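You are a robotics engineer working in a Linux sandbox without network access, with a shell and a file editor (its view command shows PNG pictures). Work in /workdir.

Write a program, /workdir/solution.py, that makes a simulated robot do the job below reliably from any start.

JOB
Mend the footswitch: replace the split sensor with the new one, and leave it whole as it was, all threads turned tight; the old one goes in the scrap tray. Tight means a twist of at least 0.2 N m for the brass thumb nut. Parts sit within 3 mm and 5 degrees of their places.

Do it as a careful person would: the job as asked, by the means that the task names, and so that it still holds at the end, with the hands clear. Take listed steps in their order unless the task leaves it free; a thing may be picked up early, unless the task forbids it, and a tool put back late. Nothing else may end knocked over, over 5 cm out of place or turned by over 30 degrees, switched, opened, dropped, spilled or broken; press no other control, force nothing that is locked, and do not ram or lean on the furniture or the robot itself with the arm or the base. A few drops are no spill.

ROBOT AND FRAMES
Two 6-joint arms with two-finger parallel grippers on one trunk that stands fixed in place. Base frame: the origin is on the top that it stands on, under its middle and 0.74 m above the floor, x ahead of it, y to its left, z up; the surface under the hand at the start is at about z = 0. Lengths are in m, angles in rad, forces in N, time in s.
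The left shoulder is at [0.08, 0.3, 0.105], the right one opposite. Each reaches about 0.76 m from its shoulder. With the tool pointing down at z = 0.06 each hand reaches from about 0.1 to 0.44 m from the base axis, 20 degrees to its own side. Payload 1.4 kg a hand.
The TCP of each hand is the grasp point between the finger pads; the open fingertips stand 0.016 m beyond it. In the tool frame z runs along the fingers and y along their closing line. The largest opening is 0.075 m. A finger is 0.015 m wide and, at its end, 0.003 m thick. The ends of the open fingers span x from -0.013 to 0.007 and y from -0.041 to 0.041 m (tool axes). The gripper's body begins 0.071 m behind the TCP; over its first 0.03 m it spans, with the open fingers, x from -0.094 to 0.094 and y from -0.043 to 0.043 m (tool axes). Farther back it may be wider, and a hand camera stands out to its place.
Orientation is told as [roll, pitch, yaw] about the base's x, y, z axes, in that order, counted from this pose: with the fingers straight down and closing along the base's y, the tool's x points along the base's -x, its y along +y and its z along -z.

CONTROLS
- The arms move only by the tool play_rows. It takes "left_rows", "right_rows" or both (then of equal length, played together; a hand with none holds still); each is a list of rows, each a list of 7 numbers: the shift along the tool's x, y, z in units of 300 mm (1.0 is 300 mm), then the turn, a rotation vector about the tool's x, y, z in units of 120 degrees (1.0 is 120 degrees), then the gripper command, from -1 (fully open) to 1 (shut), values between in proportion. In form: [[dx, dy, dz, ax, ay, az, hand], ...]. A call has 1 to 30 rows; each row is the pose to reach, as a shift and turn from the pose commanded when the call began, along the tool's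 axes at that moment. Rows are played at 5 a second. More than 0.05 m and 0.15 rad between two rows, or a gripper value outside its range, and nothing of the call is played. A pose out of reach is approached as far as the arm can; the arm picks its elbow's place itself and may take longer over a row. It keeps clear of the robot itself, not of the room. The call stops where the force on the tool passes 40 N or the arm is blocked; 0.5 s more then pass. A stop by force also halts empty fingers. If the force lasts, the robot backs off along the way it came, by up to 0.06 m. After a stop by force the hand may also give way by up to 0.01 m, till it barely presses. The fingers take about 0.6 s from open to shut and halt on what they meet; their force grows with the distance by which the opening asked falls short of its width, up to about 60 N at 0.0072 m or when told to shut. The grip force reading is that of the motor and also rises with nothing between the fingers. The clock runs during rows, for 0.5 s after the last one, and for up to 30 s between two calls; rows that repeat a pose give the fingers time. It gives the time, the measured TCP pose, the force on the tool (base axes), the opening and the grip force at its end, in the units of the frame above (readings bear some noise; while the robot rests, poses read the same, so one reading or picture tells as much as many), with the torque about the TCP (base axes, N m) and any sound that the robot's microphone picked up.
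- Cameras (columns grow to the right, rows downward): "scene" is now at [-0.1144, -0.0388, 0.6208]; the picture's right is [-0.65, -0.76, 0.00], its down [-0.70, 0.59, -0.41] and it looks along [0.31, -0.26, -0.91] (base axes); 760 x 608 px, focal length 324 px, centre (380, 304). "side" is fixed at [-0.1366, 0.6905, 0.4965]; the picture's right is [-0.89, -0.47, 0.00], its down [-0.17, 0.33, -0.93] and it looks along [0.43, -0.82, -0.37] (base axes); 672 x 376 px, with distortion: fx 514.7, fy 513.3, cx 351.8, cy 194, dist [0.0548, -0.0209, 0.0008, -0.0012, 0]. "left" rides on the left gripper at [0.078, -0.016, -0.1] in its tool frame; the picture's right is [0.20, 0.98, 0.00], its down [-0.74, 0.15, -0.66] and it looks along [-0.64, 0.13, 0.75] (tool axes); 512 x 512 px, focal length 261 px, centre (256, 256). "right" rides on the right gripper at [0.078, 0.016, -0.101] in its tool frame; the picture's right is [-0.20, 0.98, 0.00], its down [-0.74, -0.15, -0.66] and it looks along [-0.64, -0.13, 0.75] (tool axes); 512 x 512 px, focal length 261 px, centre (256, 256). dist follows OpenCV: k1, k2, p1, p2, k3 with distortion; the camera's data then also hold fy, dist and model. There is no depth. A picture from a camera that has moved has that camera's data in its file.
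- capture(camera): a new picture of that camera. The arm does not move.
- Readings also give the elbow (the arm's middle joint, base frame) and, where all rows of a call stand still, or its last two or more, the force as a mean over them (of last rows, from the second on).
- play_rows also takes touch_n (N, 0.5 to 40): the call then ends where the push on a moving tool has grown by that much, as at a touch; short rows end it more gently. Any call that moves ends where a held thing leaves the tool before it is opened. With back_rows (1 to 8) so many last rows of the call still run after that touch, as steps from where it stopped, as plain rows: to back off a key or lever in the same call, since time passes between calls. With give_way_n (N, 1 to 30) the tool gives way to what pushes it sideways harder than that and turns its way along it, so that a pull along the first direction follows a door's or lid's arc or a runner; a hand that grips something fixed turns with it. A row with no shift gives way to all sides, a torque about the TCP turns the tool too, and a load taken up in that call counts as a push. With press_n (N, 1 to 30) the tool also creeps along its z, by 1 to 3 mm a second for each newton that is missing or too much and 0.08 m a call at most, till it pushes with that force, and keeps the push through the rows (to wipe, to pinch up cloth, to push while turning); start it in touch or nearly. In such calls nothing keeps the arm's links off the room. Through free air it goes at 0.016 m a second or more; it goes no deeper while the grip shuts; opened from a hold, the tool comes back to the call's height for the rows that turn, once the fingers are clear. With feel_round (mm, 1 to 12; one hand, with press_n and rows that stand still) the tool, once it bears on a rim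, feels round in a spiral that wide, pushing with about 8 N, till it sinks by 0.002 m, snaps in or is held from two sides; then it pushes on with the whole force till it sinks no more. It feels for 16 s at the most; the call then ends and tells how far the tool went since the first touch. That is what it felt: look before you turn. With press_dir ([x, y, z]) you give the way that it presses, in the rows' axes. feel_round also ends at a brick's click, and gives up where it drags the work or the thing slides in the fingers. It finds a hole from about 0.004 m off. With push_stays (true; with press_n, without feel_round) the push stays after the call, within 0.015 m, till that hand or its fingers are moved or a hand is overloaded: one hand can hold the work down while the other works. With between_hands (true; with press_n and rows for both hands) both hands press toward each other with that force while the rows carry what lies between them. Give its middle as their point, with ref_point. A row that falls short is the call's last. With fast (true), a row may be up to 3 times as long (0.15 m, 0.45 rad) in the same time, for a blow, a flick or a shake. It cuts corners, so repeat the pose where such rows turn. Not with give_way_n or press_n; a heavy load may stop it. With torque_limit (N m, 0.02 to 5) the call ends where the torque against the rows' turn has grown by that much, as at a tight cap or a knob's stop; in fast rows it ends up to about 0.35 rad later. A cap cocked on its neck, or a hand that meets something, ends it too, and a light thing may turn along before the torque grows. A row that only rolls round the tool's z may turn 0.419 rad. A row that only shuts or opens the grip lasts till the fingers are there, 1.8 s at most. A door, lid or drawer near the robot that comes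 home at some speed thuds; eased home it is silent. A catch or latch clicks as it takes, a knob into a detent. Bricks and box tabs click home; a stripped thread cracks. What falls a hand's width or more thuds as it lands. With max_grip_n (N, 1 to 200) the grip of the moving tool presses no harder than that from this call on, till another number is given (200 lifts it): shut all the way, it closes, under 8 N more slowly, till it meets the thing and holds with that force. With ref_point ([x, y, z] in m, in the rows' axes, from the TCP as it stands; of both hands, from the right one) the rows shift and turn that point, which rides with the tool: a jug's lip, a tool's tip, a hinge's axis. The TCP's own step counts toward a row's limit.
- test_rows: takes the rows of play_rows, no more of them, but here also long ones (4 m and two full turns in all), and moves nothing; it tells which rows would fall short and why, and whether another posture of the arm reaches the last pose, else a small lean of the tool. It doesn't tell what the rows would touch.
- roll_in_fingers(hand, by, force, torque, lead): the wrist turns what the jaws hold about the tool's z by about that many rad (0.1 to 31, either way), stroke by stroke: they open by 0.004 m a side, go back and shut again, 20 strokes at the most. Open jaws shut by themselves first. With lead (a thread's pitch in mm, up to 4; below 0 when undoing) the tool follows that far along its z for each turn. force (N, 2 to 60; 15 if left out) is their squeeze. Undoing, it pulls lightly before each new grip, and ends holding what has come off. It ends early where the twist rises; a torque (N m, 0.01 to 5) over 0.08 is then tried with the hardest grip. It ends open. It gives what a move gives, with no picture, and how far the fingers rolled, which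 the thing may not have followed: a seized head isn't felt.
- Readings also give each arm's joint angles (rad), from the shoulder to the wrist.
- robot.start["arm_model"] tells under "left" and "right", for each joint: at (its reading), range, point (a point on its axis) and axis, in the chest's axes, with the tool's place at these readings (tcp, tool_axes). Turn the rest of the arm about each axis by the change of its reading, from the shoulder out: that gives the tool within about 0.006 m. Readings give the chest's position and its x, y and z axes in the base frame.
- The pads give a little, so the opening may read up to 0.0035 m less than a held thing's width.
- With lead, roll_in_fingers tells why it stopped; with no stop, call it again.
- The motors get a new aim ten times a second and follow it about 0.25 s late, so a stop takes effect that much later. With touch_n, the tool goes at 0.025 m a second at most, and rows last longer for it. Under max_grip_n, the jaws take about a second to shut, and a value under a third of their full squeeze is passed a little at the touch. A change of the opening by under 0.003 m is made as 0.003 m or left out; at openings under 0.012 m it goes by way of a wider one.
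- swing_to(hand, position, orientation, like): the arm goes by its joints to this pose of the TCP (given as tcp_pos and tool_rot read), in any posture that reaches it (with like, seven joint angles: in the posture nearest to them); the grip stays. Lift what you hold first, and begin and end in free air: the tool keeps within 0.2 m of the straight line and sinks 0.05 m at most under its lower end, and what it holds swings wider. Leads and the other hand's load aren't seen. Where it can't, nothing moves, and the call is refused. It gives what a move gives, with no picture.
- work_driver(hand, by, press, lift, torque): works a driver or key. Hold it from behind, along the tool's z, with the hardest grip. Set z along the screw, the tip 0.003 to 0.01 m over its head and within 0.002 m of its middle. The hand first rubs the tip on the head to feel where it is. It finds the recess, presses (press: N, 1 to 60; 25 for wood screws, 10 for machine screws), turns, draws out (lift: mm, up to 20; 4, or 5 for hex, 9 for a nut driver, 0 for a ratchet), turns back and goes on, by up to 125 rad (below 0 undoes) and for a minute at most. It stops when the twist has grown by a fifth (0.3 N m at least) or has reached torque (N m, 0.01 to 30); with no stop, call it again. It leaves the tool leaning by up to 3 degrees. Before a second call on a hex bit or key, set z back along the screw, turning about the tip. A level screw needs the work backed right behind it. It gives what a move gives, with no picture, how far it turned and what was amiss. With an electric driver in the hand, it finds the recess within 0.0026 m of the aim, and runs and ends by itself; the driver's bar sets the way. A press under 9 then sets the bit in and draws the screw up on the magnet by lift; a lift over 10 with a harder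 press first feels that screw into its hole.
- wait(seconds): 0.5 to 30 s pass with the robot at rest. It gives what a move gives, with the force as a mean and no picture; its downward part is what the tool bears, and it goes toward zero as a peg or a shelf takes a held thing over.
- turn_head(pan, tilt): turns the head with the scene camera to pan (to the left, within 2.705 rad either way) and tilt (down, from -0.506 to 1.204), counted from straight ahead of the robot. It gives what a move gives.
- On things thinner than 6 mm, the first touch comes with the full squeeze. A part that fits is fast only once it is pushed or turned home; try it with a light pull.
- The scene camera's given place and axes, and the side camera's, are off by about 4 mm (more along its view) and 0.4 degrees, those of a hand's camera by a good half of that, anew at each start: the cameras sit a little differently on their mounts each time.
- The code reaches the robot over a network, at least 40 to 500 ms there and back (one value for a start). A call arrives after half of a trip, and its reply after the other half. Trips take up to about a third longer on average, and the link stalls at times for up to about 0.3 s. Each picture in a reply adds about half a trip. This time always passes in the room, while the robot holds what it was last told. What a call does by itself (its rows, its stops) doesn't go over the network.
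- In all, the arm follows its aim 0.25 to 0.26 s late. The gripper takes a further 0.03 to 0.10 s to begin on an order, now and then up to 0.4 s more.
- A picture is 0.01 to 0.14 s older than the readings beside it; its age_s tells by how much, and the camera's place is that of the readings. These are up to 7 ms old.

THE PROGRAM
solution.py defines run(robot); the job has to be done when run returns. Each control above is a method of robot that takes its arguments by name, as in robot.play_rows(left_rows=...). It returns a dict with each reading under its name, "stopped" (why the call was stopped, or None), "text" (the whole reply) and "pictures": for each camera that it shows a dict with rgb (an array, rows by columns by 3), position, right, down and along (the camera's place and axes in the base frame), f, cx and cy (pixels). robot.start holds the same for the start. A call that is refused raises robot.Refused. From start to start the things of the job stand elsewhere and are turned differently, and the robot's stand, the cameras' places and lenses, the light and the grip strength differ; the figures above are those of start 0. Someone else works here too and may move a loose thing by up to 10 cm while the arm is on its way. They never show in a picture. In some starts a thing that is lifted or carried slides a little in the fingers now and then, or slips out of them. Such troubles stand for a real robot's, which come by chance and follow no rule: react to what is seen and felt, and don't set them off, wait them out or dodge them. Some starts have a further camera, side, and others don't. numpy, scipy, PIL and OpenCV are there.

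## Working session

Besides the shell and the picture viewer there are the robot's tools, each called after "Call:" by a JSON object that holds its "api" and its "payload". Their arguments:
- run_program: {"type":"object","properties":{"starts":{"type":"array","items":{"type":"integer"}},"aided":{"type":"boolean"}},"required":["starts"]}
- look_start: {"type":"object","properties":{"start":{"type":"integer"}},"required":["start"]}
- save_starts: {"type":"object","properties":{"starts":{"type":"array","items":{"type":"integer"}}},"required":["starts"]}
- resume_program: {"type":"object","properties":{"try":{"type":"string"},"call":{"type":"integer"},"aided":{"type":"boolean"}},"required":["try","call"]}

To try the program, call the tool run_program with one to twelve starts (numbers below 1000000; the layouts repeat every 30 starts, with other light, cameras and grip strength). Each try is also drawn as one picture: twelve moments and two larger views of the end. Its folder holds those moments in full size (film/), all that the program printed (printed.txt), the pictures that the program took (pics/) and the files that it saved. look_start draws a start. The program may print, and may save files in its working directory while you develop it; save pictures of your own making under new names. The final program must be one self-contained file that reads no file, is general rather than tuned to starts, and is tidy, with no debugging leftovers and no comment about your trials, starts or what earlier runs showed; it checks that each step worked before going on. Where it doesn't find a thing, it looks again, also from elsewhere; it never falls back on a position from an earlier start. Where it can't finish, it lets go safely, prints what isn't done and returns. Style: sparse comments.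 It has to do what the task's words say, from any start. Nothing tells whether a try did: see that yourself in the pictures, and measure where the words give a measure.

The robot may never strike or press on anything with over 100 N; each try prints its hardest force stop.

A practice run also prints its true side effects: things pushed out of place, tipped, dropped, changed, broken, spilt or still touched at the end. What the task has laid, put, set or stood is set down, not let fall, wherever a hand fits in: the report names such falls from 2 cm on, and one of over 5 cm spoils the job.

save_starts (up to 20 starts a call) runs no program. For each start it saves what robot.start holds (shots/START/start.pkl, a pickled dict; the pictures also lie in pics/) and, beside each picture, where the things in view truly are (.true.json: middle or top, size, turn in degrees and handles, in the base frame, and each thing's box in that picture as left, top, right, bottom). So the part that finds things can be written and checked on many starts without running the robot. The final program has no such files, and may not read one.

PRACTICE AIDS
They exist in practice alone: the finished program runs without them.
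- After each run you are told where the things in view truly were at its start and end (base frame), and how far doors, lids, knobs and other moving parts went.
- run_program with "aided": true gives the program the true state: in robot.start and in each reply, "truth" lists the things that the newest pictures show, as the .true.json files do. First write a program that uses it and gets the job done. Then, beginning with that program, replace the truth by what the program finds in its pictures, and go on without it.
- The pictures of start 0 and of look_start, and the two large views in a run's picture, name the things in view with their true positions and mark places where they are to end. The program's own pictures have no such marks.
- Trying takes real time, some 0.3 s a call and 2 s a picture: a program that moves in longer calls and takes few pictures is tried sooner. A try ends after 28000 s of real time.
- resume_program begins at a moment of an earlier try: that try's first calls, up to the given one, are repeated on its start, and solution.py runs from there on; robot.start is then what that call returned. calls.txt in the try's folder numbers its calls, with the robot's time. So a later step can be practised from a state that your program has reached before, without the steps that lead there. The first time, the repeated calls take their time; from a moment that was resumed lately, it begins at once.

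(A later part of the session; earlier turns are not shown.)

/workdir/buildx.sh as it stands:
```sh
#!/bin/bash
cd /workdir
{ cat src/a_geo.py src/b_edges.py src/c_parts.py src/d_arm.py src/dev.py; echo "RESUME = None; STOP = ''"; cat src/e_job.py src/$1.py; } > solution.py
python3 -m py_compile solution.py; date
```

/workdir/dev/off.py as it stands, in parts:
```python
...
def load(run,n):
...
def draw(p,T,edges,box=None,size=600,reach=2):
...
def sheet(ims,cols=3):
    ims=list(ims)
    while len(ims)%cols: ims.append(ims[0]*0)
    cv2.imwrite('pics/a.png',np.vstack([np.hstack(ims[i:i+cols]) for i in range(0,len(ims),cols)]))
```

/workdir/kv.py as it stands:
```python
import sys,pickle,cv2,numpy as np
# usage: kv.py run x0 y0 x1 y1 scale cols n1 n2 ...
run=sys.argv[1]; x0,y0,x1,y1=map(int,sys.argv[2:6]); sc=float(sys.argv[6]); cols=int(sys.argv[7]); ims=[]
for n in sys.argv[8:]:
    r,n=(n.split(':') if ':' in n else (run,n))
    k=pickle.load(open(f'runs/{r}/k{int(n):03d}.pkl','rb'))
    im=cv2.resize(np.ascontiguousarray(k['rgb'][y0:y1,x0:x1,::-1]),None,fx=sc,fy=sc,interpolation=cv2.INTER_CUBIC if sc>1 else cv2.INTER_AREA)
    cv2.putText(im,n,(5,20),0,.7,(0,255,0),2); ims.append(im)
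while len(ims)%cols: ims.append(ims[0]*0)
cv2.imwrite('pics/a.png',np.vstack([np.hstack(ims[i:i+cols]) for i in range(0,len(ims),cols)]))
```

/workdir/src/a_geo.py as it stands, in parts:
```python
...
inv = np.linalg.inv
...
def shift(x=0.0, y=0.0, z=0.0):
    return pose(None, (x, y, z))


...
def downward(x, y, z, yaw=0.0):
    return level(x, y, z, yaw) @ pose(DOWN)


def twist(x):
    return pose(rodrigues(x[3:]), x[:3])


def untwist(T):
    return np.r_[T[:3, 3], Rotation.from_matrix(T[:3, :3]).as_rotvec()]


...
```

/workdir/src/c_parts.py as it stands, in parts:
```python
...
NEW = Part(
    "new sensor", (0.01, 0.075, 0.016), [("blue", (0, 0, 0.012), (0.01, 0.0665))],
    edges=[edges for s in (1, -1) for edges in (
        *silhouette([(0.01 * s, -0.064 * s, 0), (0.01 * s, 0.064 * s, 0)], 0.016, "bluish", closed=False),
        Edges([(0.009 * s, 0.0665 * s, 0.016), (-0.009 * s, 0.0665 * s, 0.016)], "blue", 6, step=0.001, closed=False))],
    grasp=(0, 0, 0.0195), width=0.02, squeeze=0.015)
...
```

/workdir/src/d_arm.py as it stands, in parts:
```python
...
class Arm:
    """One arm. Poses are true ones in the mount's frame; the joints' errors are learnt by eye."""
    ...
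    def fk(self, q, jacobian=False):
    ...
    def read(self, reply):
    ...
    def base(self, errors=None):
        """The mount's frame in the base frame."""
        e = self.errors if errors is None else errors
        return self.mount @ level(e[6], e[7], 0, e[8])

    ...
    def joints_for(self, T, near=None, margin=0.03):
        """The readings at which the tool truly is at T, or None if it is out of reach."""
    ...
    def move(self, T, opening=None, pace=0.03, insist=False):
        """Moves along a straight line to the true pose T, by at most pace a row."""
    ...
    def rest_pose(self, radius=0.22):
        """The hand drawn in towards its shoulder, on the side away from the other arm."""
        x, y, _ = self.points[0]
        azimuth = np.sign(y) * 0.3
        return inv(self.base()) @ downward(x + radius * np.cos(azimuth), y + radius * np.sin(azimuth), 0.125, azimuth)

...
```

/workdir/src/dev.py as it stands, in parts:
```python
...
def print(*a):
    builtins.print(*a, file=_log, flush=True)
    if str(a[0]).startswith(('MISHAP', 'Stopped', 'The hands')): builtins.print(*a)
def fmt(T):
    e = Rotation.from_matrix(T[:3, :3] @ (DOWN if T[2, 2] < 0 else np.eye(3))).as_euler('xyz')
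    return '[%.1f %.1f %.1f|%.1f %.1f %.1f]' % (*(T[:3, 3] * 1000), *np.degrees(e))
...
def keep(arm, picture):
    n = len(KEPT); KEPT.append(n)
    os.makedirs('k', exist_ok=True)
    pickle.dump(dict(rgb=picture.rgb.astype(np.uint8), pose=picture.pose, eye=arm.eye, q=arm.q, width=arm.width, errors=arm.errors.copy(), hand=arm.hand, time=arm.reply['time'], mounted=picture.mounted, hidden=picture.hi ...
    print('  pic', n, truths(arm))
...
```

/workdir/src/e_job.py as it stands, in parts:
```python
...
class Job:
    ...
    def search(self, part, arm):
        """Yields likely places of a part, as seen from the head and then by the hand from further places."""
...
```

Call:
{"api": "run_program", "payload": {"starts": [101,116,102,129], "aided": true}}

```text
start 101: the program ran to its end; ended at 77 s after 40 calls; force stops 0; side effects: none; picture: runs/016_start101/film.png
truly, at the start (base frame, m): sensor middle [0.224, 0.315, 0.008], turned 4.0 degrees; red pressure bar middle [0.207, 0.06, 0.037], turned -90.0 degrees; brass thumb nut middle [0.207, 0.157, 0.039], turned -90.0 degrees; brass thumb nut middle [0.207, -0.037, 0.039], turned -90.0 degrees; split sensor middle [0.207, 0.06, 0.019], turned -90.0 degrees; scrap tray top [0.204, -0.206, 0.004], turned -97.0 degrees; teal t-shirt middle [0.48, 0.184, 0.046], its own corners (two of the hem, then the upper outer ends) [[0.579, 0.141, 0.002], [0.547, 0.16, 0.002], [0.577, 0.223, 0.031], [0.576, 0.21, 0.004]], the middle of its top edge [0.422, 0.205, 0.079], 13% lying open; scrap tray middle [0.204, -0.206, 0.014], turned -97.0 degrees; footswitch leaflet middle [0.423, -0.142, 0.133], turned -88.0 degrees; blue lead middle [0.294, -0.545, 0.003]; blue jack plug middle [0.167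, -0.523, 0.007], turned 94.0 degrees; green lead middle [0.294, 0.57, 0.003]; blue jack plug middle [0.167, -0.567, 0.007], turned -94.0 degrees; sensor mount middle [0.207, 0.06, 0.022], turned -90.0 degrees; green jack plug middle [0.167, 0.548, 0.007], turned -101.0 degrees; empty drink can middle [0.002, -0.12, 0.058], turned -15.0 degrees
truly, at the end (base frame, m): sensor middle [0.194, 0.254, 0.008], turned 0.0 degrees; red pressure bar middle [0.207, 0.06, 0.037], turned -90.0 degrees; brass thumb nut middle [0.207, 0.157, 0.039], turned -90.0 degrees; brass thumb nut middle [0.207, -0.037, 0.039], turned -90.0 degrees; split sensor middle [0.207, 0.06, 0.019], turned -90.0 degrees; scrap tray top [0.204, -0.206, 0.004], turned -97.0 degrees; scrap tray middle [0.204, -0.206, 0.014], turned -97.0 degrees; footswitch leaflet middle [0.423, -0.142, 0.133], turned -88.0 degrees; sensor mount middle [0.207, 0.06, 0.022], turned -90.0 degrees; blue lead middle [0.294, -0.545, 0.003]; blue jack plug middle [0.167, -0.523, 0.007], turned 94.0 degrees; teal t-shirt middle [0.48, 0.184, 0.046], its own corners (two of the hem, then the upper outer ends) [[0.579, 0.141, 0.002], [0.547, 0.16, 0.002], [0.577, 0.223, 0.031], [0.576, 0.21, 0.004]], the middle of its top edge [0.422, 0.205, 0.079], 13% lying open; green jack plug middle [0.167, 0.548, 0.007], turned -101.0 degrees; blue jack plug middle [0.167, -0.567, 0.007], turned -94.0 degrees; green lead middle [0.294, 0.57, 0.003]; empty drink can middle [0.002, -0.12, 0.058], turned -15.0 degrees

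start 116: the program crashed; ended at 69 s after 57 calls; force stops 0; side effects: none; picture: runs/016_start116/film.png
truly, at the start (base frame, m): sensor middle [0.188, 0.378, 0.008], turned -167.0 degrees; red pressure bar middle [0.207, 0.06, 0.037], turned -90.0 degrees; brass thumb nut middle [0.207, 0.157, 0.039], turned -90.0 degrees; brass thumb nut middle [0.207, -0.037, 0.039], turned -90.0 degrees; split sensor middle [0.207, 0.06, 0.019], turned -90.0 degrees; scrap tray top [0.199, -0.209, 0.004], turned -110.0 degrees; footswitch leaflet middle [0.491, -0.167, 0.133], turned -78.0 degrees; teal t-shirt middle [0.48, 0.184, 0.046], its own corners (two of the hem, then the upper outer ends) [[0.579, 0.141, 0.002], [0.547, 0.16, 0.002], [0.577, 0.223, 0.031], [0.576, 0.21, 0.004]], the middle of its top edge [0.422, 0.205, 0.079], 13% lying open; scrap tray middle [0.199, -0.209, 0.014], turned -110.0 degrees; blue lead middle [0.294, -0.545, 0.003]; green lead middle [0.294, 0.57, 0.003]; sensor mount middle [0.207, 0.06, 0.022], turned -90.0 degrees; blue jack plug middle [0.167, -0.523, 0.007], turned 94.0 degrees; green jack plug middle [0.167, 0.548, 0.007], turned -101.0 degrees; blue jack plug middle [0.167, -0.567, 0.007], turned -94.0 degrees; yellow lead middle [0.294, 0.64, 0.003]
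truly, at the end (base frame, m): sensor middle [0.188, 0.378, 0.008], turned -167.0 degrees; red pressure bar middle [0.207, 0.06, 0.037], turned -90.0 degrees; brass thumb nut middle [0.207, 0.157, 0.039], turned -90.0 degrees; brass thumb nut middle [0.207, -0.037, 0.039], turned -90.0 degrees; split sensor middle [0.207, 0.06, 0.019], turned -90.0 degrees; scrap tray top [0.199, -0.209, 0.004], turned -110.0 degrees; footswitch leaflet middle [0.491, -0.167, 0.133], turned -78.0 degrees; green jack plug middle [0.167, 0.548, 0.007], turned -101.0 degrees; green jack plug middle [0.167, 0.592, 0.007], turned -111.0 degrees; green lead middle [0.294, 0.57, 0.003]; scrap tray middle [0.199, -0.209, 0.014], turned -110.0 degrees; yellow jack plug middle [0.167, 0.618, 0.007], turned -114.0 degrees; yellow lead middle [0.294, 0.64, 0.003]; yellow jack plug middle [0.167, 0.662, 0.007], turned -96.0 degrees; blue lead middle [0.294, -0.545, 0.003]; red jack plug middle [0.167, 0.688, 0.007], turned -95.0 degrees
MISHAP the left arm was stopped
MISHAP the left arm was stopped
MISHAP the left arm was stopped
MISHAP the left arm was stopped
MISHAP the left arm was stopped
MISHAP the left arm was stopped
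MISHAP the left arm was stopped
MISHAP the left arm was stopped
Traceback (most recent call last):
  File "solution.py", line 1270, in run
    job.attempt(shuttle); checkpoint(job, 'a')
    ~~~~~~~~~~~^^^^^^^^^
  File "solution.py", line 1080, in attempt
    raise Trouble(why)
<run_path>.Trouble: the left arm was stopped

start 102: the program ran to its end; ended at 66 s after 38 calls; force stops 0; side effects: none; picture: runs/016_start102/film.png
truly, at the start (base frame, m): sensor middle [0.26, 0.042, 0.008], turned -61.0 degrees; red pressure bar middle [0.257, -0.29, 0.037], turned -90.0 degrees; brass thumb nut middle [0.257, -0.193, 0.039], turned -90.0 degrees; brass thumb nut middle [0.257, -0.387, 0.039], turned -90.0 degrees; split sensor middle [0.257, -0.29, 0.019], turned -90.0 degrees; scrap tray top [0.27, -0.575, 0.004], turned -87.0 degrees; yellow lead middle [0.344, 0.29, 0.003]; red lead middle [0.344, 0.36, 0.003]; green lead middle [0.344, 0.22, 0.003]; sensor mount middle [0.257, -0.29, 0.022], turned -90.0 degrees; teal t-shirt middle [0.53, -0.166, 0.046], its own corners (two of the hem, then the upper outer ends) [[0.629, -0.209, 0.002], [0.597, -0.19, 0.002], [0.627, -0.127, 0.031], [0.626, -0.14, 0.004]], the middle of its top edge [0.472, -0.145, 0.079], 13% lying open; yellow jack plug middle [0.217, 0.312, 0.007], turned -96.0 degrees; yellow jack plug middle [0.217, 0.268, 0.007], turned -114.0 degrees; red jack plug middle [0.217, 0.338, 0.007], turned -95.0 degrees; green jack plug middle [0.217, 0.242, 0.007], turned -111.0 degrees; red jack plug middle [0.217, 0.382, 0.007], turned -95.0 degrees
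truly, at the end (base frame, m): sensor middle [0.254, -0.102, 0.008], turned -180.0 degrees; red pressure bar middle [0.257, -0.29, 0.037], turned -90.0 degrees; brass thumb nut middle [0.257, -0.193, 0.039], turned -90.0 degrees; brass thumb nut middle [0.257, -0.387, 0.039], turned -90.0 degrees; split sensor middle [0.257, -0.29, 0.019], turned -90.0 degrees; scrap tray top [0.27, -0.575, 0.004], turned -87.0 degrees; yellow lead middle [0.344, 0.29, 0.003]; red lead middle [0.344, 0.36, 0.003]; green lead middle [0.344, 0.22, 0.003]; sensor mount middle [0.257, -0.29, 0.022], turned -90.0 degrees; yellow jack plug middle [0.217, 0.312, 0.007], turned -96.0 degrees; yellow jack plug middle [0.217, 0.268, 0.007], turned -114.0 degrees; red jack plug middle [0.217, 0.338, 0.007], turned -95.0 degrees; green jack plug middle [0.217, 0.242, 0.007], turned -111.0 degrees; red jack plug middle [0.217, 0.382, 0.007], turned -95.0 degrees; green jack plug middle [0.217, 0.198, 0.007], turned -101.0 degrees

start 129: the program ran to its end; ended at 75 s after 40 calls; force stops 0; side effects: none; picture: runs/016_start129/film.png
truly, at the start (base frame, m): sensor middle [0.262, -0.104, 0.008], turned -94.0 degrees; red pressure bar middle [0.257, -0.34, 0.037], turned -90.0 degrees; brass thumb nut middle [0.257, -0.243, 0.039], turned -90.0 degrees; brass thumb nut middle [0.257, -0.437, 0.039], turned -90.0 degrees; split sensor middle [0.257, -0.34, 0.019], turned -90.0 degrees; scrap tray top [0.213, -0.596, 0.004], turned -80.0 degrees; red lead middle [0.344, 0.31, 0.003]; yellow lead middle [0.344, 0.24, 0.003]; teal t-shirt middle [0.53, -0.216, 0.046], its own corners (two of the hem, then the upper outer ends) [[0.629, -0.259, 0.002], [0.597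, -0.24, 0.002], [0.627, -0.177, 0.031], [0.626, -0.19, 0.004]], the middle of its top edge [0.472, -0.195, 0.079], 13% lying open; green lead middle [0.344, 0.17, 0.003]; sensor mount middle [0.257, -0.34, 0.022], turned -90.0 degrees; red jack plug middle [0.217, 0.288, 0.007], turned -95.0 degrees; yellow jack plug middle [0.217, 0.262, 0.007], turned -96.0 degrees; red jack plug middle [0.217, 0.332, 0.007], turned -95.0 degrees; yellow jack plug middle [0.217, 0.218, 0.007], turned -114.0 degrees; green jack plug middle [0.217, 0.192, 0.007], turned -111.0 degrees
truly, at the end (base frame, m): sensor middle [0.254, -0.15, 0.008], turned -180.0 degrees; red pressure bar middle [0.257, -0.34, 0.037], turned -90.0 degrees; brass thumb nut middle [0.257, -0.243, 0.039], turned -90.0 degrees; brass thumb nut middle [0.257, -0.437, 0.039], turned -90.0 degrees; split sensor middle [0.257, -0.34, 0.019], turned -90.0 degrees; scrap tray top [0.213, -0.596, 0.004], turned -80.0 degrees; red lead middle [0.344, 0.31, 0.003]; yellow lead middle [0.344, 0.24, 0.003]; green lead middle [0.344, 0.17, 0.003]; sensor mount middle [0.257, -0.34, 0.022], turned -90.0 degrees; red jack plug middle [0.217, 0.288, 0.007], turned -95.0 degrees; yellow jack plug middle [0.217, 0.262, 0.007], turned -96.0 degrees; red jack plug middle [0.217, 0.332, 0.007], turned -95.0 degrees; yellow jack plug middle [0.217, 0.218, 0.007], turned -114.0 degrees; green jack plug middle [0.217, 0.192, 0.007], turned -111.0 degrees; green jack plug middle [0.217, 0.148, 0.007], turned -101.0 degrees
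```

```bash
cd /workdir; cat > lg.sh <<'EOF'
#!/bin/bash
# usage: lg.sh RUN [from-regex] [lines] : compact log
sed -n "/${2:-.}/,\$p" runs/$1/log.txt | grep -v "^  refine\|^  sight\|^  pic [0-9]* $\|^    \|^  File\|^Traceback\|^$" | sed 's/aim-q \[[^]]*\] //; s/ play / /; s/{.fast.: True}/fast/' | cut -c1-${W:-190} | head -${3:-80}
EOF
chmod +x lg.sh; W=420 ./lg.sh 016_start116 . 24; echo; ./lg.sh 016_start101 . 100
```

```text
  spot mount [214.0 60.0 0.0|0.0 0.0 0.0] 0.7
  spot new sensor [429.0 -99.0 0.0|0.0 0.0 176.0] 0.36
  spot tray [-8.0 -272.0 0.0|0.0 0.0 160.0] 1.0
  6s l 5  [54.9 306.9 125.7|0.2 -0.0 17.1] w74.9 F [2.6, 0.2, 0.9] M 0.04 G 0.0  
  9s l 11  [-2.1 -1.1 126.1|-0.6 -0.0 -57.3] w74.9 F [-0.1, 0.2, -0.3] M 0.04 G 0.0  
eye [-0.56 -0.81  7.45  0.1   0.87  2.16] 126 146
  spot mount [-12.0 2.0 0.0|0.0 0.0 4.0] 0.65
  spot new sensor [261.0 -414.0 0.0|0.0 0.0 8.0] 0.39
  14s l 1  [-0.7 -0.5 113.5|0.1 0.2 -62.3] w74.9 F [0.7, -2.6, 1.4] M -0.02 G 0.1  
  spot new sensor [192.0 -45.0 0.0|0.0 0.0 76.0] 0.0
  spot new sensor [261.0 -414.0 0.0|0.0 0.0 8.0] 0.4
  20s l 5  [1.5 150.8 114.7|0.1 -0.1 -36.7] w74.9 F [1.6, 0.0, 1.2] M 0.02 G 0.0  
  spot new sensor [-21.0 318.0 0.0|0.0 0.0 104.0] 0.11
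  spot new sensor [438.0 -102.0 0.0|0.0 0.0 176.0] 0.42
  27s l 9  [37.0 300.0 113.9|0.4 0.1 18.7] w74.9 F [-3.5, -1.7, -1.1] M 0.0 G 0.0  
  spot mount [74.0 -34.0 0.0|0.0 0.0 -16.0] 0.0
  spot new sensor [-18.0 321.0 0.0|0.0 0.0 104.0] 0.84
  32s l 3  [-19.0 323.2 85.7|0.4 -0.2 13.9] w43.9 F [1.8, 1.5, 1.4] M 0.0 G 0.0  
  spot mount [48.0 -2.0 0.0|0.0 0.0 -8.0] 0.0
  spot new sensor [-20.0 319.0 0.0|0.0 0.0 104.0] 0.99
  34s l 4  [-20.4 319.7 62.1|0.2 0.2 13.7] w43.9 F [-0.1, 0.2, 1.0] M -0.01 G 0.0  ["left hand out of reach, approached as far as the arm can: row 3 (row 3: the arm would meet the robot's body; short by 0.013 m and 0.0 rad)"]
  35s l 0 restart [-20.5 319.9 62.2|0.2 0.2 13.8] w43.9 F [0.4, -0.4, 0.2] M 0.01 G 0.2  
MISHAP the left arm was stopped
ening)

  spot mount [206.0 60.0 0.0|0.0 0.0 0.0] 0.76
  spot new sensor [24.0 258.0 0.0|0.0 0.0 92.0] 0.96
  spot tray [-4.0 -268.0 0.0|0.0 0.0 172.0] 1.0
  7s l 5  [63.6 306.2 124.0|0.1 -0.7 17.3] w74.9 F [3.5, -1.0, 1.3] M 0.01 G 0.1  
  10s l 12  [-1.8 1.6 125.4|-0.2 -0.1 -58.8] w74.9 F [-1.3, 2.5, -1.8] M 0.04 G 0.1  
eye [ 2.02 -0.64  5.57  0.32  0.9   1.04] 119 146
  spot mount [10.0 42.0 0.0|0.0 0.0 0.0] 0.59
  16s l 10  [23.0 259.7 84.0|-0.1 0.3 2.3] w43.9 F [-0.1, 0.6, 1.1] M 0.04 G 0.0  
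  spot mount [34.0 -34.0 0.0|0.0 0.0 36.0] 0.0
  spot new sensor [32.0 244.0 0.0|0.0 0.0 96.0] 0.93
  19s l 1  [33.2 246.8 77.0|0.1 0.3 5.4] w43.9 F [0.1, 0.8, 0.9] M -0.01 G 0.0  
  21s l 3  [31.4 246.8 37.4|-0.1 -0.1 5.3] w43.9 F [1.2, 0.0, 0.6] M -0.02 G 0.1  
  spot mount [60.0 -34.0 0.0|0.0 0.0 0.0] 0.0
  spot new sensor [34.4 247.3 -0.0|0.0 0.0 92.0] 0.95
  24s l 2  [33.6 247.0 19.3|-0.2 0.2 3.2] w43.9 F [-0.3, 0.2, 1.4] M 0.03 G 0.0  
  26s l 1  [33.5 246.7 19.3|-0.0 0.2 3.0] w18.5 F [-0.2, 0.2, 0.8] M 0.06 G 34.5  
  spot mount [38.0 -108.0 0.0|0.0 0.0 0.0] 0.0
  pic 3 sensor [0.224, 0.315, 0.008] yaw 3.0 tilt 1 z [0.0, 0.016]
  held [0.2 1.0 -0.5|-0.1 -0.1 -0.0] 0.8 [34.4 246.5 0.3|0.3 0.1 93.0]
  30s l 9  [33.2 248.1 65.9|0.1 0.4 3.2] w18.5 F [-0.1, -0.9, -1.7] M 0.05 G 34.5  
  spot mount [32.0 -126.0 0.0|0.0 0.0 -28.0] 0.0
  pic 4 sensor [0.224, 0.315, 0.055] yaw 3.0 tilt 1 z [0.046, 0.063]
  held [0.5 1.0 -0.5|-0.1 -0.1 -0.0] 0.63 [34.1 247.7 46.9|0.5 -0.1 93.2]
  36s l 15  [79.6 41.9 66.3|-0.2 -0.1 -90.2] w18.5 F [-1.4, 1.7, -1.7] M 0.03 G 34.1  
  pic 5 sensor [0.281, 0.107, 0.055] yaw -90.0 tilt 2 z [0.045, 0.064]
  held [0.3 1.0 -0.6|-0.1 -0.1 -0.0] 0.54 [75.2 40.2 43.2|0.6 -0.2 -0.6]
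  38s l 3  [80.0 40.9 26.4|-0.0 -0.2 -90.2] w18.5 F [0.4, -1.8, 0.0] M 0.01 G 34.2  
  40s l 1  [80.9 39.7 21.3|0.2 -0.2 -89.9] w18.5 F [1.0, 0.4, -0.4] M -0.02 G 33.9  
  41s l 1  [81.1 39.7 16.8|-0.0 -0.2 -90.5] w18.5 F [-0.1, -0.2, 0.3] M 0.05 G 34.8  
  42s l 1  [81.7 39.2 15.6|0.1 -0.2 -90.3] w18.5 F [0.8, -1.2, 5.0] M -0.07 G 34.3  
  44s l 1  [82.0 39.8 14.7|0.1 -0.0 -90.0] w32.3 F [0.9, -0.5, 2.8] M -0.02 G 0.0  
  46s l 6  [81.9 39.6 78.9|-0.2 0.3 -90.2] w32.3 F [-0.3, 0.1, -1.6] M 0.03 G 0.0  
=== checkpoint a call 22 sim 45.8 real 76
  48s l 1  [82.4 37.8 85.6|-0.0 0.1 -90.4] w43.6 F [0.2, 0.3, 0.0] M 0.01 G 0.1  
  spot new sensor [79.4 38.2 0.0|0.0 0.0 0.0] 0.92
  50s l 3  [78.4 38.7 44.3|-0.5 5.3 -89.5] w43.6 F [1.4, -0.4, 0.8] M 0.04 G 0.0  
  spot mount [2.0 -36.0 0.0|0.0 0.0 0.0] 0.33
  spot new sensor [79.6 41.5 5.6|0.0 0.0 0.0] 0.87
  54s l 4  [78.9 40.0 27.9|-0.1 0.1 -90.1] w43.6 F [-0.5, -1.2, 5.5] M 0.02 G 0.5  
  56s l 1  [79.6 39.4 27.3|-0.3 -0.0 -90.1] w18.5 F [0.5, -2.1, 5.6] M -0.02 G 30.1  
  spot mount [-2.0 -32.0 0.0|0.0 0.0 -4.0] 0.28
  held [-0.5 0.4 7.4|-0.5 -0.0 0.6] 0.58 [79.9 39.0 0.3|0.4 0.3 -0.6]
  60s l 10  [78.2 40.1 72.3|-0.4 0.1 -90.1] w18.5 F [-0.2, 0.5, -0.8] M -0.01 G 29.9  
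  pic 9 sensor [0.284, 0.105, 0.052] yaw -91.0 tilt 0 z [0.044, 0.061]
  held [-0.5 0.9 9.3|0.9 0.0 0.7] 0.6 [77.9 37.6 43.1|-1.1 0.3 -0.6]
  62s l 1  [77.2 39.6 75.7|-0.5 -0.0 -89.9] w18.5 F [0.7, 0.0, -1.7] M 0.01 G 29.6  
  66s l 14  [-0.5 189.3 76.6|0.0 0.5 0.9] w18.5 F [2.2, -1.4, -0.3] M 0.03 G 29.2  
  spot mount [10.0 -4.0 0.0|0.0 0.0 0.0] 0.11
  pic 10 sensor [0.195, 0.254, 0.057] yaw 0.0 tilt 0 z [0.049, 0.066]
  held [-1.4 1.4 12.7|3.3 0.0 0.8] 0.71 [1.4 190.7 44.5|-2.8 -0.1 90.1]
  70s l 3  [-2.0 190.7 39.7|0.1 3.3 1.0] w18.5 F [1.2, -1.6, 0.4] M -0.02 G 29.5  
  71s l 1  [-2.0 190.0 33.0|0.1 3.3 1.0] w18.5 F [0.4, 0.2, 1.0] M 0.0 G 29.8  
  72s l 1  [-1.7 189.7 30.6|0.1 3.2 0.8] w18.5 F [-0.4, 1.7, 2.0] M 0.03 G 29.0  
  73s l 1  [-1.2 189.8 28.8|0.1 3.4 1.1] w18.5 F [-0.6, 0.4, 4.1] M -0.01 G 29.6  
  74s l 1  [-1.9 189.1 25.8|0.2 3.7 1.0] w32.3 F [0.0, -0.5, 1.0] M -0.05 G 0.0  
  77s l 5  [-1.9 188.7 79.4|0.2 3.9 1.0] w32.3 F [0.2, 0.4, -0.8] M 0.02 G 0.1  
=== checkpoint b call 40 sim 76.6 real 132
```

```bash
cd /workdir && grep "sight\|pic \|eye" runs/016_start101/log.txt | cut -c1-140 | head -50; python3 kv.py 016_start101 0 0 512 512 0.85 3 0 1 5 6 7 9
```

```text
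eye [ 2.02 -0.64  5.57  0.32  0.9   1.04] 119 146
  sight [-11.0 -16.6 127.4|-3.0 -4.0 -60.2] was [-1.8 1.6 125.4|-0.2 -0.1 -58.8] (234, 293)
  pic 0 
  sight [23.8 259.8 84.1|-0.1 0.3 2.4] was [23.0 259.7 84.0|-0.1 0.3 2.3] (1, 11)
  sight [23.8 259.8 84.1|-0.1 0.3 2.4] was [23.0 259.7 84.0|-0.1 0.3 2.3] (1, 11)
  pic 1 
  sight [24.5 261.5 85.2|-0.1 0.1 2.4] was [23.0 259.7 84.0|-0.1 0.3 2.3] (56, 110)
  sight [32.4 246.7 37.4|-0.1 -0.1 5.3] was [31.4 246.8 37.4|-0.1 -0.1 5.3] (1, 3)
  sight [32.4 246.7 37.4|-0.1 -0.1 5.3] was [31.4 246.8 37.4|-0.1 -0.1 5.3] (1, 3)
  pic 2 
  sight [32.2 246.9 37.3|0.1 -0.4 5.2] was [31.4 246.8 37.4|-0.1 -0.1 5.3] (75, 122)
  sight [33.5 246.7 19.3|-0.0 0.2 3.0] was [33.5 246.7 19.3|-0.0 0.2 3.0] (0, 0)
  sight [33.5 246.7 19.3|-0.0 0.2 3.0] was [33.5 246.7 19.3|-0.0 0.2 3.0] (0, 0)
  pic 3 sensor [0.224, 0.315, 0.008] yaw 3.0 tilt 1 z [0.0, 0.016]
  sight [33.2 248.1 65.9|0.1 0.4 3.2] was [33.2 248.1 65.9|0.1 0.4 3.2] (0, 9)
  sight [33.2 248.1 65.9|0.1 0.4 3.2] was [33.2 248.1 65.9|0.1 0.4 3.2] (0, 9)
  pic 4 sensor [0.224, 0.315, 0.055] yaw 3.0 tilt 1 z [0.046, 0.063]
  sight [75.4 41.0 62.1|0.2 0.6 -90.6] was [79.6 41.9 66.3|-0.2 -0.1 -90.2] (124, 243)
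  pic 5 sensor [0.281, 0.107, 0.055] yaw -90.0 tilt 2 z [0.045, 0.064]
  sight [82.7 38.1 85.8|0.1 0.1 -90.3] was [82.4 37.8 85.6|-0.0 0.1 -90.4] (93, 230)
  pic 6 
  sight [77.5 38.4 44.7|-0.5 5.2 -89.6] was [78.4 38.7 44.3|-0.5 5.3 -89.5] (48, 135)
  sight [77.5 38.4 44.7|-0.5 5.2 -89.6] was [78.4 38.7 44.3|-0.5 5.3 -89.5] (48, 135)
  sight [78.1 82.0 44.4|-0.5 5.3 -90.3] was [78.4 38.7 44.3|-0.5 5.3 -89.5] (37, 127)
  pic 7 
  sight [78.6 38.9 46.5|0.0 5.1 -89.4] was [78.4 38.7 44.3|-0.5 5.3 -89.5] (89, 122)
  sight [78.4 38.7 27.4|-0.4 -0.1 -90.2] was [79.6 39.4 27.3|-0.3 -0.0 -90.1] (40, 148)
  sight [78.4 38.7 27.4|-0.4 -0.1 -90.2] was [79.6 39.4 27.3|-0.3 -0.0 -90.1] (40, 148)
  sight [82.2 36.4 27.3|-0.3 -0.0 -93.1] was [79.6 39.4 27.3|-0.3 -0.0 -90.1] (16, 142)
  pic 8 
  sight [77.5 38.7 71.9|-0.3 -0.2 -89.9] was [78.2 40.1 72.3|-0.4 0.1 -90.1] (147, 274)
  pic 9 sensor [0.284, 0.105, 0.052] yaw -91.0 tilt 0 z [0.044, 0.061]
  sight [2.5 189.5 77.3|0.0 0.3 0.9] was [-0.5 189.3 76.6|0.0 0.5 0.9] (8, 88)
  sight [2.5 189.5 77.4|0.0 0.3 0.9] was [-0.5 189.3 76.6|0.0 0.5 0.9] (10, 88)
  pic 10 sensor [0.195, 0.254, 0.057] yaw 0.0 tilt 0 z [0.049, 0.066]
```

View /workdir/pics/a.png

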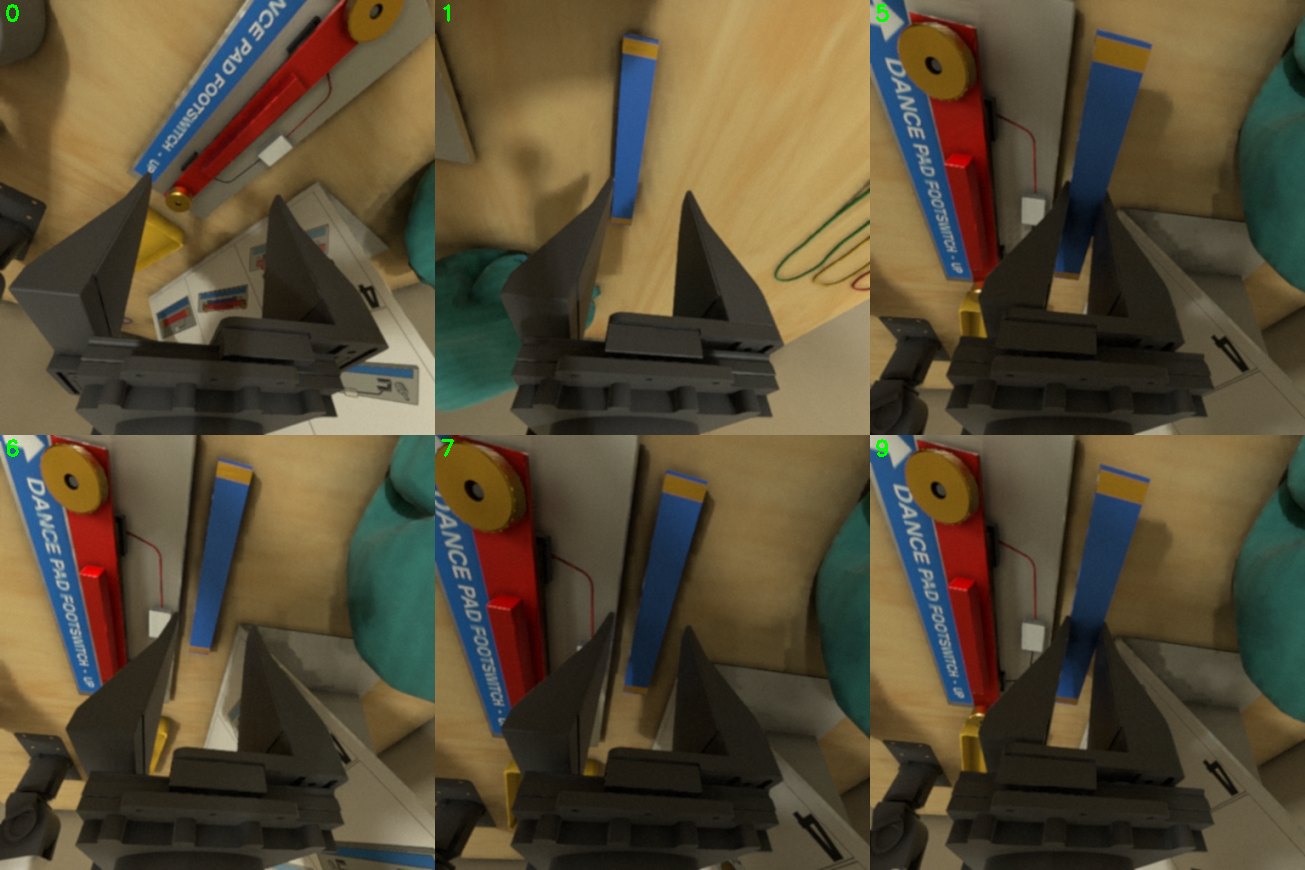

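```bash
cd /workdir && grep -h "eye\|MISHAP" runs/016_start1{02,29}/log.txt; grep -h "held\|pic.*sensor" runs/016_start1{02,29}/log.txt | cut -c1-120; cat > src/x8.py <<'EOF'

def run(robot):
    import re
    arm = Arm(robot, 'left', np.eye(4))
    print(arm.points, arm.axes, arm.limits, fmt(arm.tool))
    arm.move(arm.rest_pose())
    x0, y0, _ = arm.points[0]
    origin = inv(arm.fk(arm.aim))
    first = True
    for az in (0.6, -0.3):
      for tilt in (0, 0.35, -0.35) if az > 0 else (0,):
        for z in (0.0195, 0.045, 0.066, 0.085, 0.115):
            out = []
            for turn in (-2.0, -1.5, -1.0, -0.5, 0, 0.5, 1.0, 1.5, 2.0):
                rs = np.arange(0.22, 0.045, -0.006)
                Ts = [downward(x0 + r * np.cos(az), y0 + r * np.sin(az), z, az + turn) @ twist([0, 0, 0, 0, tilt, 0]) for r in rs]
                rows = [np.r_[s[:3] / 0.3, s[3:] / np.radians(120), -1].tolist() for s in (untwist(origin @ T) for T in Ts)]
                try:
                    r = robot.test_rows(left_rows=rows)
                except robot.Refused as e:
                    print(e); out.append('ref'); continue
                if first: print(r); first = False
                m = re.search(r'rows? (\d+)', r['text'])
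                own = next((int(1000 * r_) for r_, T in zip(rs, Ts) if arm.joints_for(T) is None), 0)
                out.append('%3d%s/%3d' % (1000 * rs[int(m.group(1)) - 1], 'b' if 'body' in r['text'] else 'o', own) if m else '  - /%3d' % own)
            print('az', az, 'tilt %5.2f' % tilt, 'z %.3f' % z, ' '.join(out))
EOF
./buildx.sh x8
```

```text
eye [-0.79  0.26 -4.73 -0.32  0.14  1.24] 129 146
eye [ 0.74  0.08  0.6  -0.04  0.67  0.25] 118 146
  pic 3 sensor [0.26, 0.042, 0.008] yaw -60.0 tilt 1 z [0.0, 0.016]
  held [-0.4 1.5 1.5|-0.5 0.0 -0.0] 0.53 [4.4 334.7 -0.9|0.6 0.3 -150.6]
  pic 4 sensor [0.261, 0.041, 0.052] yaw -61.0 tilt 1 z [0.044, 0.061]
  held [-1.0 -0.5 0.6|0.1 0.0 -0.3] 0.7 [4.1 331.9 44.8|0.4 -0.2 -150.4]
  pic 5 sensor [0.338, -0.248, 0.054] yaw 90.0 tilt 2 z [0.044, 0.064]
  held [0.6 0.4 3.0|1.8 -0.0 -0.4] 0.9 [80.3 41.5 46.0|-2.2 -0.3 0.2]
  held [0.5 -0.2 6.0|0.4 -0.1 -0.2] 0.9 [74.6 38.6 -0.3|0.0 0.6 -0.6]
  pic 9 sensor [0.33, -0.251, 0.053] yaw 90.0 tilt 0 z [0.045, 0.061]
  held [-0.4 -0.2 6.0|0.4 -0.1 -0.2] 0.74 [73.5 39.3 46.0|0.0 0.8 -0.2]
  pic 10 sensor [0.256, -0.106, 0.054] yaw 180.0 tilt 0 z [0.045, 0.062]
  held [-0.2 -0.2 6.0|0.4 -0.1 -0.2] 0.65 [-1.0 184.3 46.7|-0.2 0.5 89.9]
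  pic 3 sensor [0.261, -0.104, 0.008] yaw -94.0 tilt 1 z [0.0, 0.016]
  held [0.5 -0.0 2.2|1.5 0.0 -0.1] 0.7 [-0.8 239.5 -1.7|-1.4 0.4 176.1]
  pic 4 sensor [0.261, -0.105, 0.057] yaw -94.0 tilt 1 z [0.048, 0.066]
  held [0.8 0.4 3.5|2.6 0.0 -0.1] 0.76 [-1.6 239.6 46.1|-2.0 -0.1 176.1]
  pic 5 sensor [0.337, -0.299, 0.057] yaw 90.0 tilt 1 z [0.048, 0.066]
  held [1.4 0.9 5.6|4.3 -0.0 -0.3] 0.78 [78.8 39.9 45.8|-2.0 0.3 0.3]
  held [-0.1 1.3 5.0|1.4 -0.1 1.0] 0.82 [78.1 38.1 -1.8|-1.0 0.0 -1.6]
  pic 9 sensor [0.333, -0.301, 0.056] yaw 88.0 tilt 0 z [0.048, 0.064]
  held [-0.2 1.4 5.0|1.4 -0.1 1.0] 0.72 [76.5 38.4 46.9|-0.9 0.5 -1.6]
  pic 10 sensor [0.262, -0.154, 0.055] yaw 180.0 tilt 1 z [0.046, 0.065]
  held [0.8 1.9 7.3|3.1 -0.2 0.9] 0.8 [6.0 185.6 45.3|-1.8 0.4 90.1]
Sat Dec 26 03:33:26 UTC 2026
```

Call:
{"api": "run_program", "payload": {"starts": [116]}}

```text
start 116: the program ran to its end; ended at 31 s after 181 calls; force stops 0; side effects: none; picture: runs/017_start116/film.png
truly, at the start (base frame, m): sensor middle [0.188, 0.378, 0.008], turned -167.0 degrees; red pressure bar middle [0.207, 0.06, 0.037], turned -90.0 degrees; brass thumb nut middle [0.207, 0.157, 0.039], turned -90.0 degrees; brass thumb nut middle [0.207, -0.037, 0.039], turned -90.0 degrees; split sensor middle [0.207, 0.06, 0.019], turned -90.0 degrees; scrap tray top [0.199, -0.209, 0.004], turned -110.0 degrees; footswitch leaflet middle [0.491, -0.167, 0.133], turned -78.0 degrees; teal t-shirt middle [0.48, 0.184, 0.046], its own corners (two of the hem, then the upper outer ends) [[0.579, 0.141, 0.002], [0.547, 0.16, 0.002], [0.577, 0.223, 0.031], [0.576, 0.21, 0.004]], the middle of its top edge [0.422, 0.205, 0.079], 13% lying open; scrap tray middle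 [0.199, -0.209, 0.014], turned -110.0 degrees; blue lead middle [0.294, -0.545, 0.003]; green lead middle [0.294, 0.57, 0.003]; sensor mount middle [0.207, 0.06, 0.022], turned -90.0 degrees; blue jack plug middle [0.167, -0.523, 0.007], turned 94.0 degrees; green jack plug middle [0.167, 0.548, 0.007], turned -101.0 degrees; blue jack plug middle [0.167, -0.567, 0.007], turned -94.0 degrees; yellow lead middle [0.294, 0.64, 0.003]
truly, at the end (base frame, m): sensor middle [0.188, 0.378, 0.008], turned -167.0 degrees; red pressure bar middle [0.207, 0.06, 0.037], turned -90.0 degrees; brass thumb nut middle [0.207, 0.157, 0.039], turned -90.0 degrees; brass thumb nut middle [0.207, -0.037, 0.039], turned -90.0 degrees; split sensor middle [0.207, 0.06, 0.019], turned -90.0 degrees; scrap tray top [0.199, -0.209, 0.004], turned -110.0 degrees; footswitch leaflet middle [0.491, -0.167, 0.133], turned -78.0 degrees; green jack plug middle [0.167, 0.548, 0.007], turned -101.0 degrees; green lead middle [0.294, 0.57, 0.003]; scrap tray middle [0.199, -0.209, 0.014], turned -110.0 degrees; green jack plug middle [0.167, 0.592, 0.007], turned -111.0 degrees; yellow jack plug middle [0.167, 0.618, 0.007], turned -114.0 degrees; blue lead middle [0.294, -0.545, 0.003]; teal t-shirt middle [0.48, 0.184, 0.046], its own corners (two of the hem, then the upper outer ends) [[0.579, 0.141, 0.002], [0.547, 0.16, 0.002], [0.577, 0.223, 0.031], [0.576, 0.21, 0.004]], the middle of its top edge [0.422, 0.205, 0.079], 13% lying open; yellow lead middle [0.294, 0.64, 0.003]; yellow jack plug middle [0.167, 0.662, 0.007], turned -96.0 degrees
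```

```bash
cd /workdir && cut -c1-700 runs/017_start116/log.txt
```

```text
[[0.06 0.3  0.06]
 [0.08 0.3  0.11]
 [0.19 0.3  0.34]
 [0.44 0.3  0.36]
 [0.48 0.3  0.28]
 [0.44 0.3  0.25]] [[ 0.    0.   -1.  ]
 [ 0.01  1.    0.  ]
 [ 0.01  1.    0.  ]
 [ 0.01  1.    0.  ]
 [ 1.   -0.01 -0.02]
 [ 0.02  0.    1.  ]] [[-2.58  3.02]
 [-1.54  2.06]
 [ 0.03  3.05]
 [-1.54  1.54]
 [ 0.03  3.11]
 [-2.06  2.06]] [395.6 296.3 115.9|-0.3 1.2 0.1]
  2s play l 5  [268.8 366.8 125.6|0.3 -0.1 17.5] aim-q [-0. -2.  5.  3.  0. -5.] w74.9 F [2.6, 0.4, 0.8] M 0.02 G 0.0  
{'stopped': None, 'text': "left hand would fall short: row 15, 16, 17, 18, 19, 20, 21, 22, 23, 24, 25, 26, 27, 28, 29, 30 (row 15: the arm would meet the robot's body; short by 0.009 m and 0.0 rad; no clear posture reaches the last pose from here)", 'left hand would fall short': "row 15, 16, 17, 18, 19, 20, 21, 22, 23, 24, 25, 26, 27, 28, 29, 30 (row 15: the arm would meet the robot's body; short by 0.009 m and 0.0 rad; no clear posture reaches the last pose from here)", 'pictures': {}}
az 0.6 tilt  0.00 z 0.019 135b/  0 123b/  0 105b/  0 153b/  0 159b/  0 105b/  0 111b/  0 129b/  0 141b/  0
az 0.6 tilt  0.00 z 0.045 141b/  0 123b/  0 111b/  0 141b/  0 147b/  0  99b/  0 111b/  0 123b/  0 141b/  0
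az 0.6 tilt  0.00 z 0.066 135b/ 51 117b/  0 111b/  0 129b/  0 135b/  0  93b/  0 105b/  0 123b/  0 135b/ 51
az 0.6 tilt  0.00 z 0.085 123b/ 75 111b/ 51 105b/  0 105b/  0 111b/  0  75b/  0 105b/  0 111b/ 51 123b/ 75
az 0.6 tilt  0.00 z 0.115 105b/111  99b/ 87  99b/ 69  81b/ 57  81b/ 57  81b/ 57  99b/ 69 105b/ 87 111b/111
az 0.6 tilt  0.35 z 0.019 123b/  0 111b/  0  99b/  0 123b/  0 117b/  0  99b/  0 111b/  0 129b/  0 171b/  0
az 0.6 tilt  0.35 z 0.045 135b/  0 117b/  0  93b/  0 111b/  0 105b/  0  99b/  0 105b/  0 123b/  0 141b/  0
az 0.6 tilt  0.35 z 0.066 135b/  0 117b/  0  93b/  0  93b/  0  93b/  0  99b/  0  99b/  0 117b/  0 141b/  0
az 0.6 tilt  0.35 z 0.085 135b/ 69 111b/ 45  99b/  0  87b/  0  87b/  0  75b/  0  99b/  0 105b/ 45 135b/ 69
az 0.6 tilt  0.35 z 0.115 117b/111  99b/ 99  99b/ 99  81b/220 220o/220  81b/220  99b/ 99  99b/ 99 117b/111
az 0.6 tilt -0.35 z 0.019 214o/220 123b/  0 123b/  0 177b/  0 195b/  0 117b/  0 123b/  0 123b/  0 214o/220
az 0.6 tilt -0.35 z 0.045 214o/220 129b/ 51 129b/  0 171b/  0 195b/  0 111b/  0 129b/  0 129b/ 51 214o/220
az 0.6 tilt -0.35 z 0.066 214o/220 123b/ 63 123b/ 45 159b/  0 183b/  0  93b/  0 123b/ 45 123b/ 63 214o/220
az 0.6 tilt -0.35 z 0.085 214o/220 117b/ 81 117b/ 57 147b/  0 171b/  0  87b/  0 111b/ 57 117b/ 81 214o/220
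az 0.6 tilt -0.35 z 0.115 214o/220 105b/111  99b/ 75  75b/ 51 129b/ 45  69b/ 51  93b/ 75 105b/111 214o/220
az -0.3 tilt  0.00 z 0.019 141b/  0 123b/  0 111b/  0 153b/  0 159b/  0 105b/  0 111b/  0 123b/  0 135b/  0
az -0.3 tilt  0.00 z 0.045 141b/  0 123b/  0 111b/  0 147b/  0 147b/  0  81b/  0 111b/  0 123b/  0 141b/  0
az -0.3 tilt  0.00 z 0.066 135b/ 51 117b/  0 111b/  0 129b/  0 135b/  0  81b/  0 111b/  0 123b/  0 135b/ 51
az -0.3 tilt  0.00 z 0.085 129b/ 75 111b/ 51 105b/  0 105b/  0 111b/  0  81b/  0 105b/  0 111b/ 51 123b/ 75
az -0.3 tilt  0.00 z 0.115 105b/111  99b/ 87  99b/ 69  81b/ 57  81b/ 57  81b/ 57  99b/ 69 105b/ 87 105b/111
```

```bash
cd /workdir && ls runs/016_start129/pics | head -5; python3 - <<'EOF'
def sub(path, old, new, count=1):
    s = open(path).read()
    assert old in s, (path, old)
    open(path, 'w').write(s.replace(old, new, count))
sub('src/dev.py', "held=arm.held,", "truth=getattr(arm.robot, 'last_truth', None), base=arm.base(), at={p.name: T for p, T in arm.things.items()}, held=arm.held,")
EOF
cat > dev/t5.py <<'EOF'
exec(open('dev/off.py').read())
QUIET=True
ims=[]
for run,n in (('016_start129',4),('016_start129',5),('016_start101',5),('016_start102',9),('013_start0',10),('016_start101',10)):
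    p=load(run,n); T=p.tool@p.k['held']
    if run!='013_start0':
        h=inv(NEW.hold)@shift(0,0.001,0); T=p.tool@h
    ims.append(draw(p,T,NEW.edges,size=520,reach=3))
sheet(ims)
EOF
python3 dev/t5.py
```

```text
000_left.json
000_left.png
000_right.json
000_right.png
000_scene.json
```

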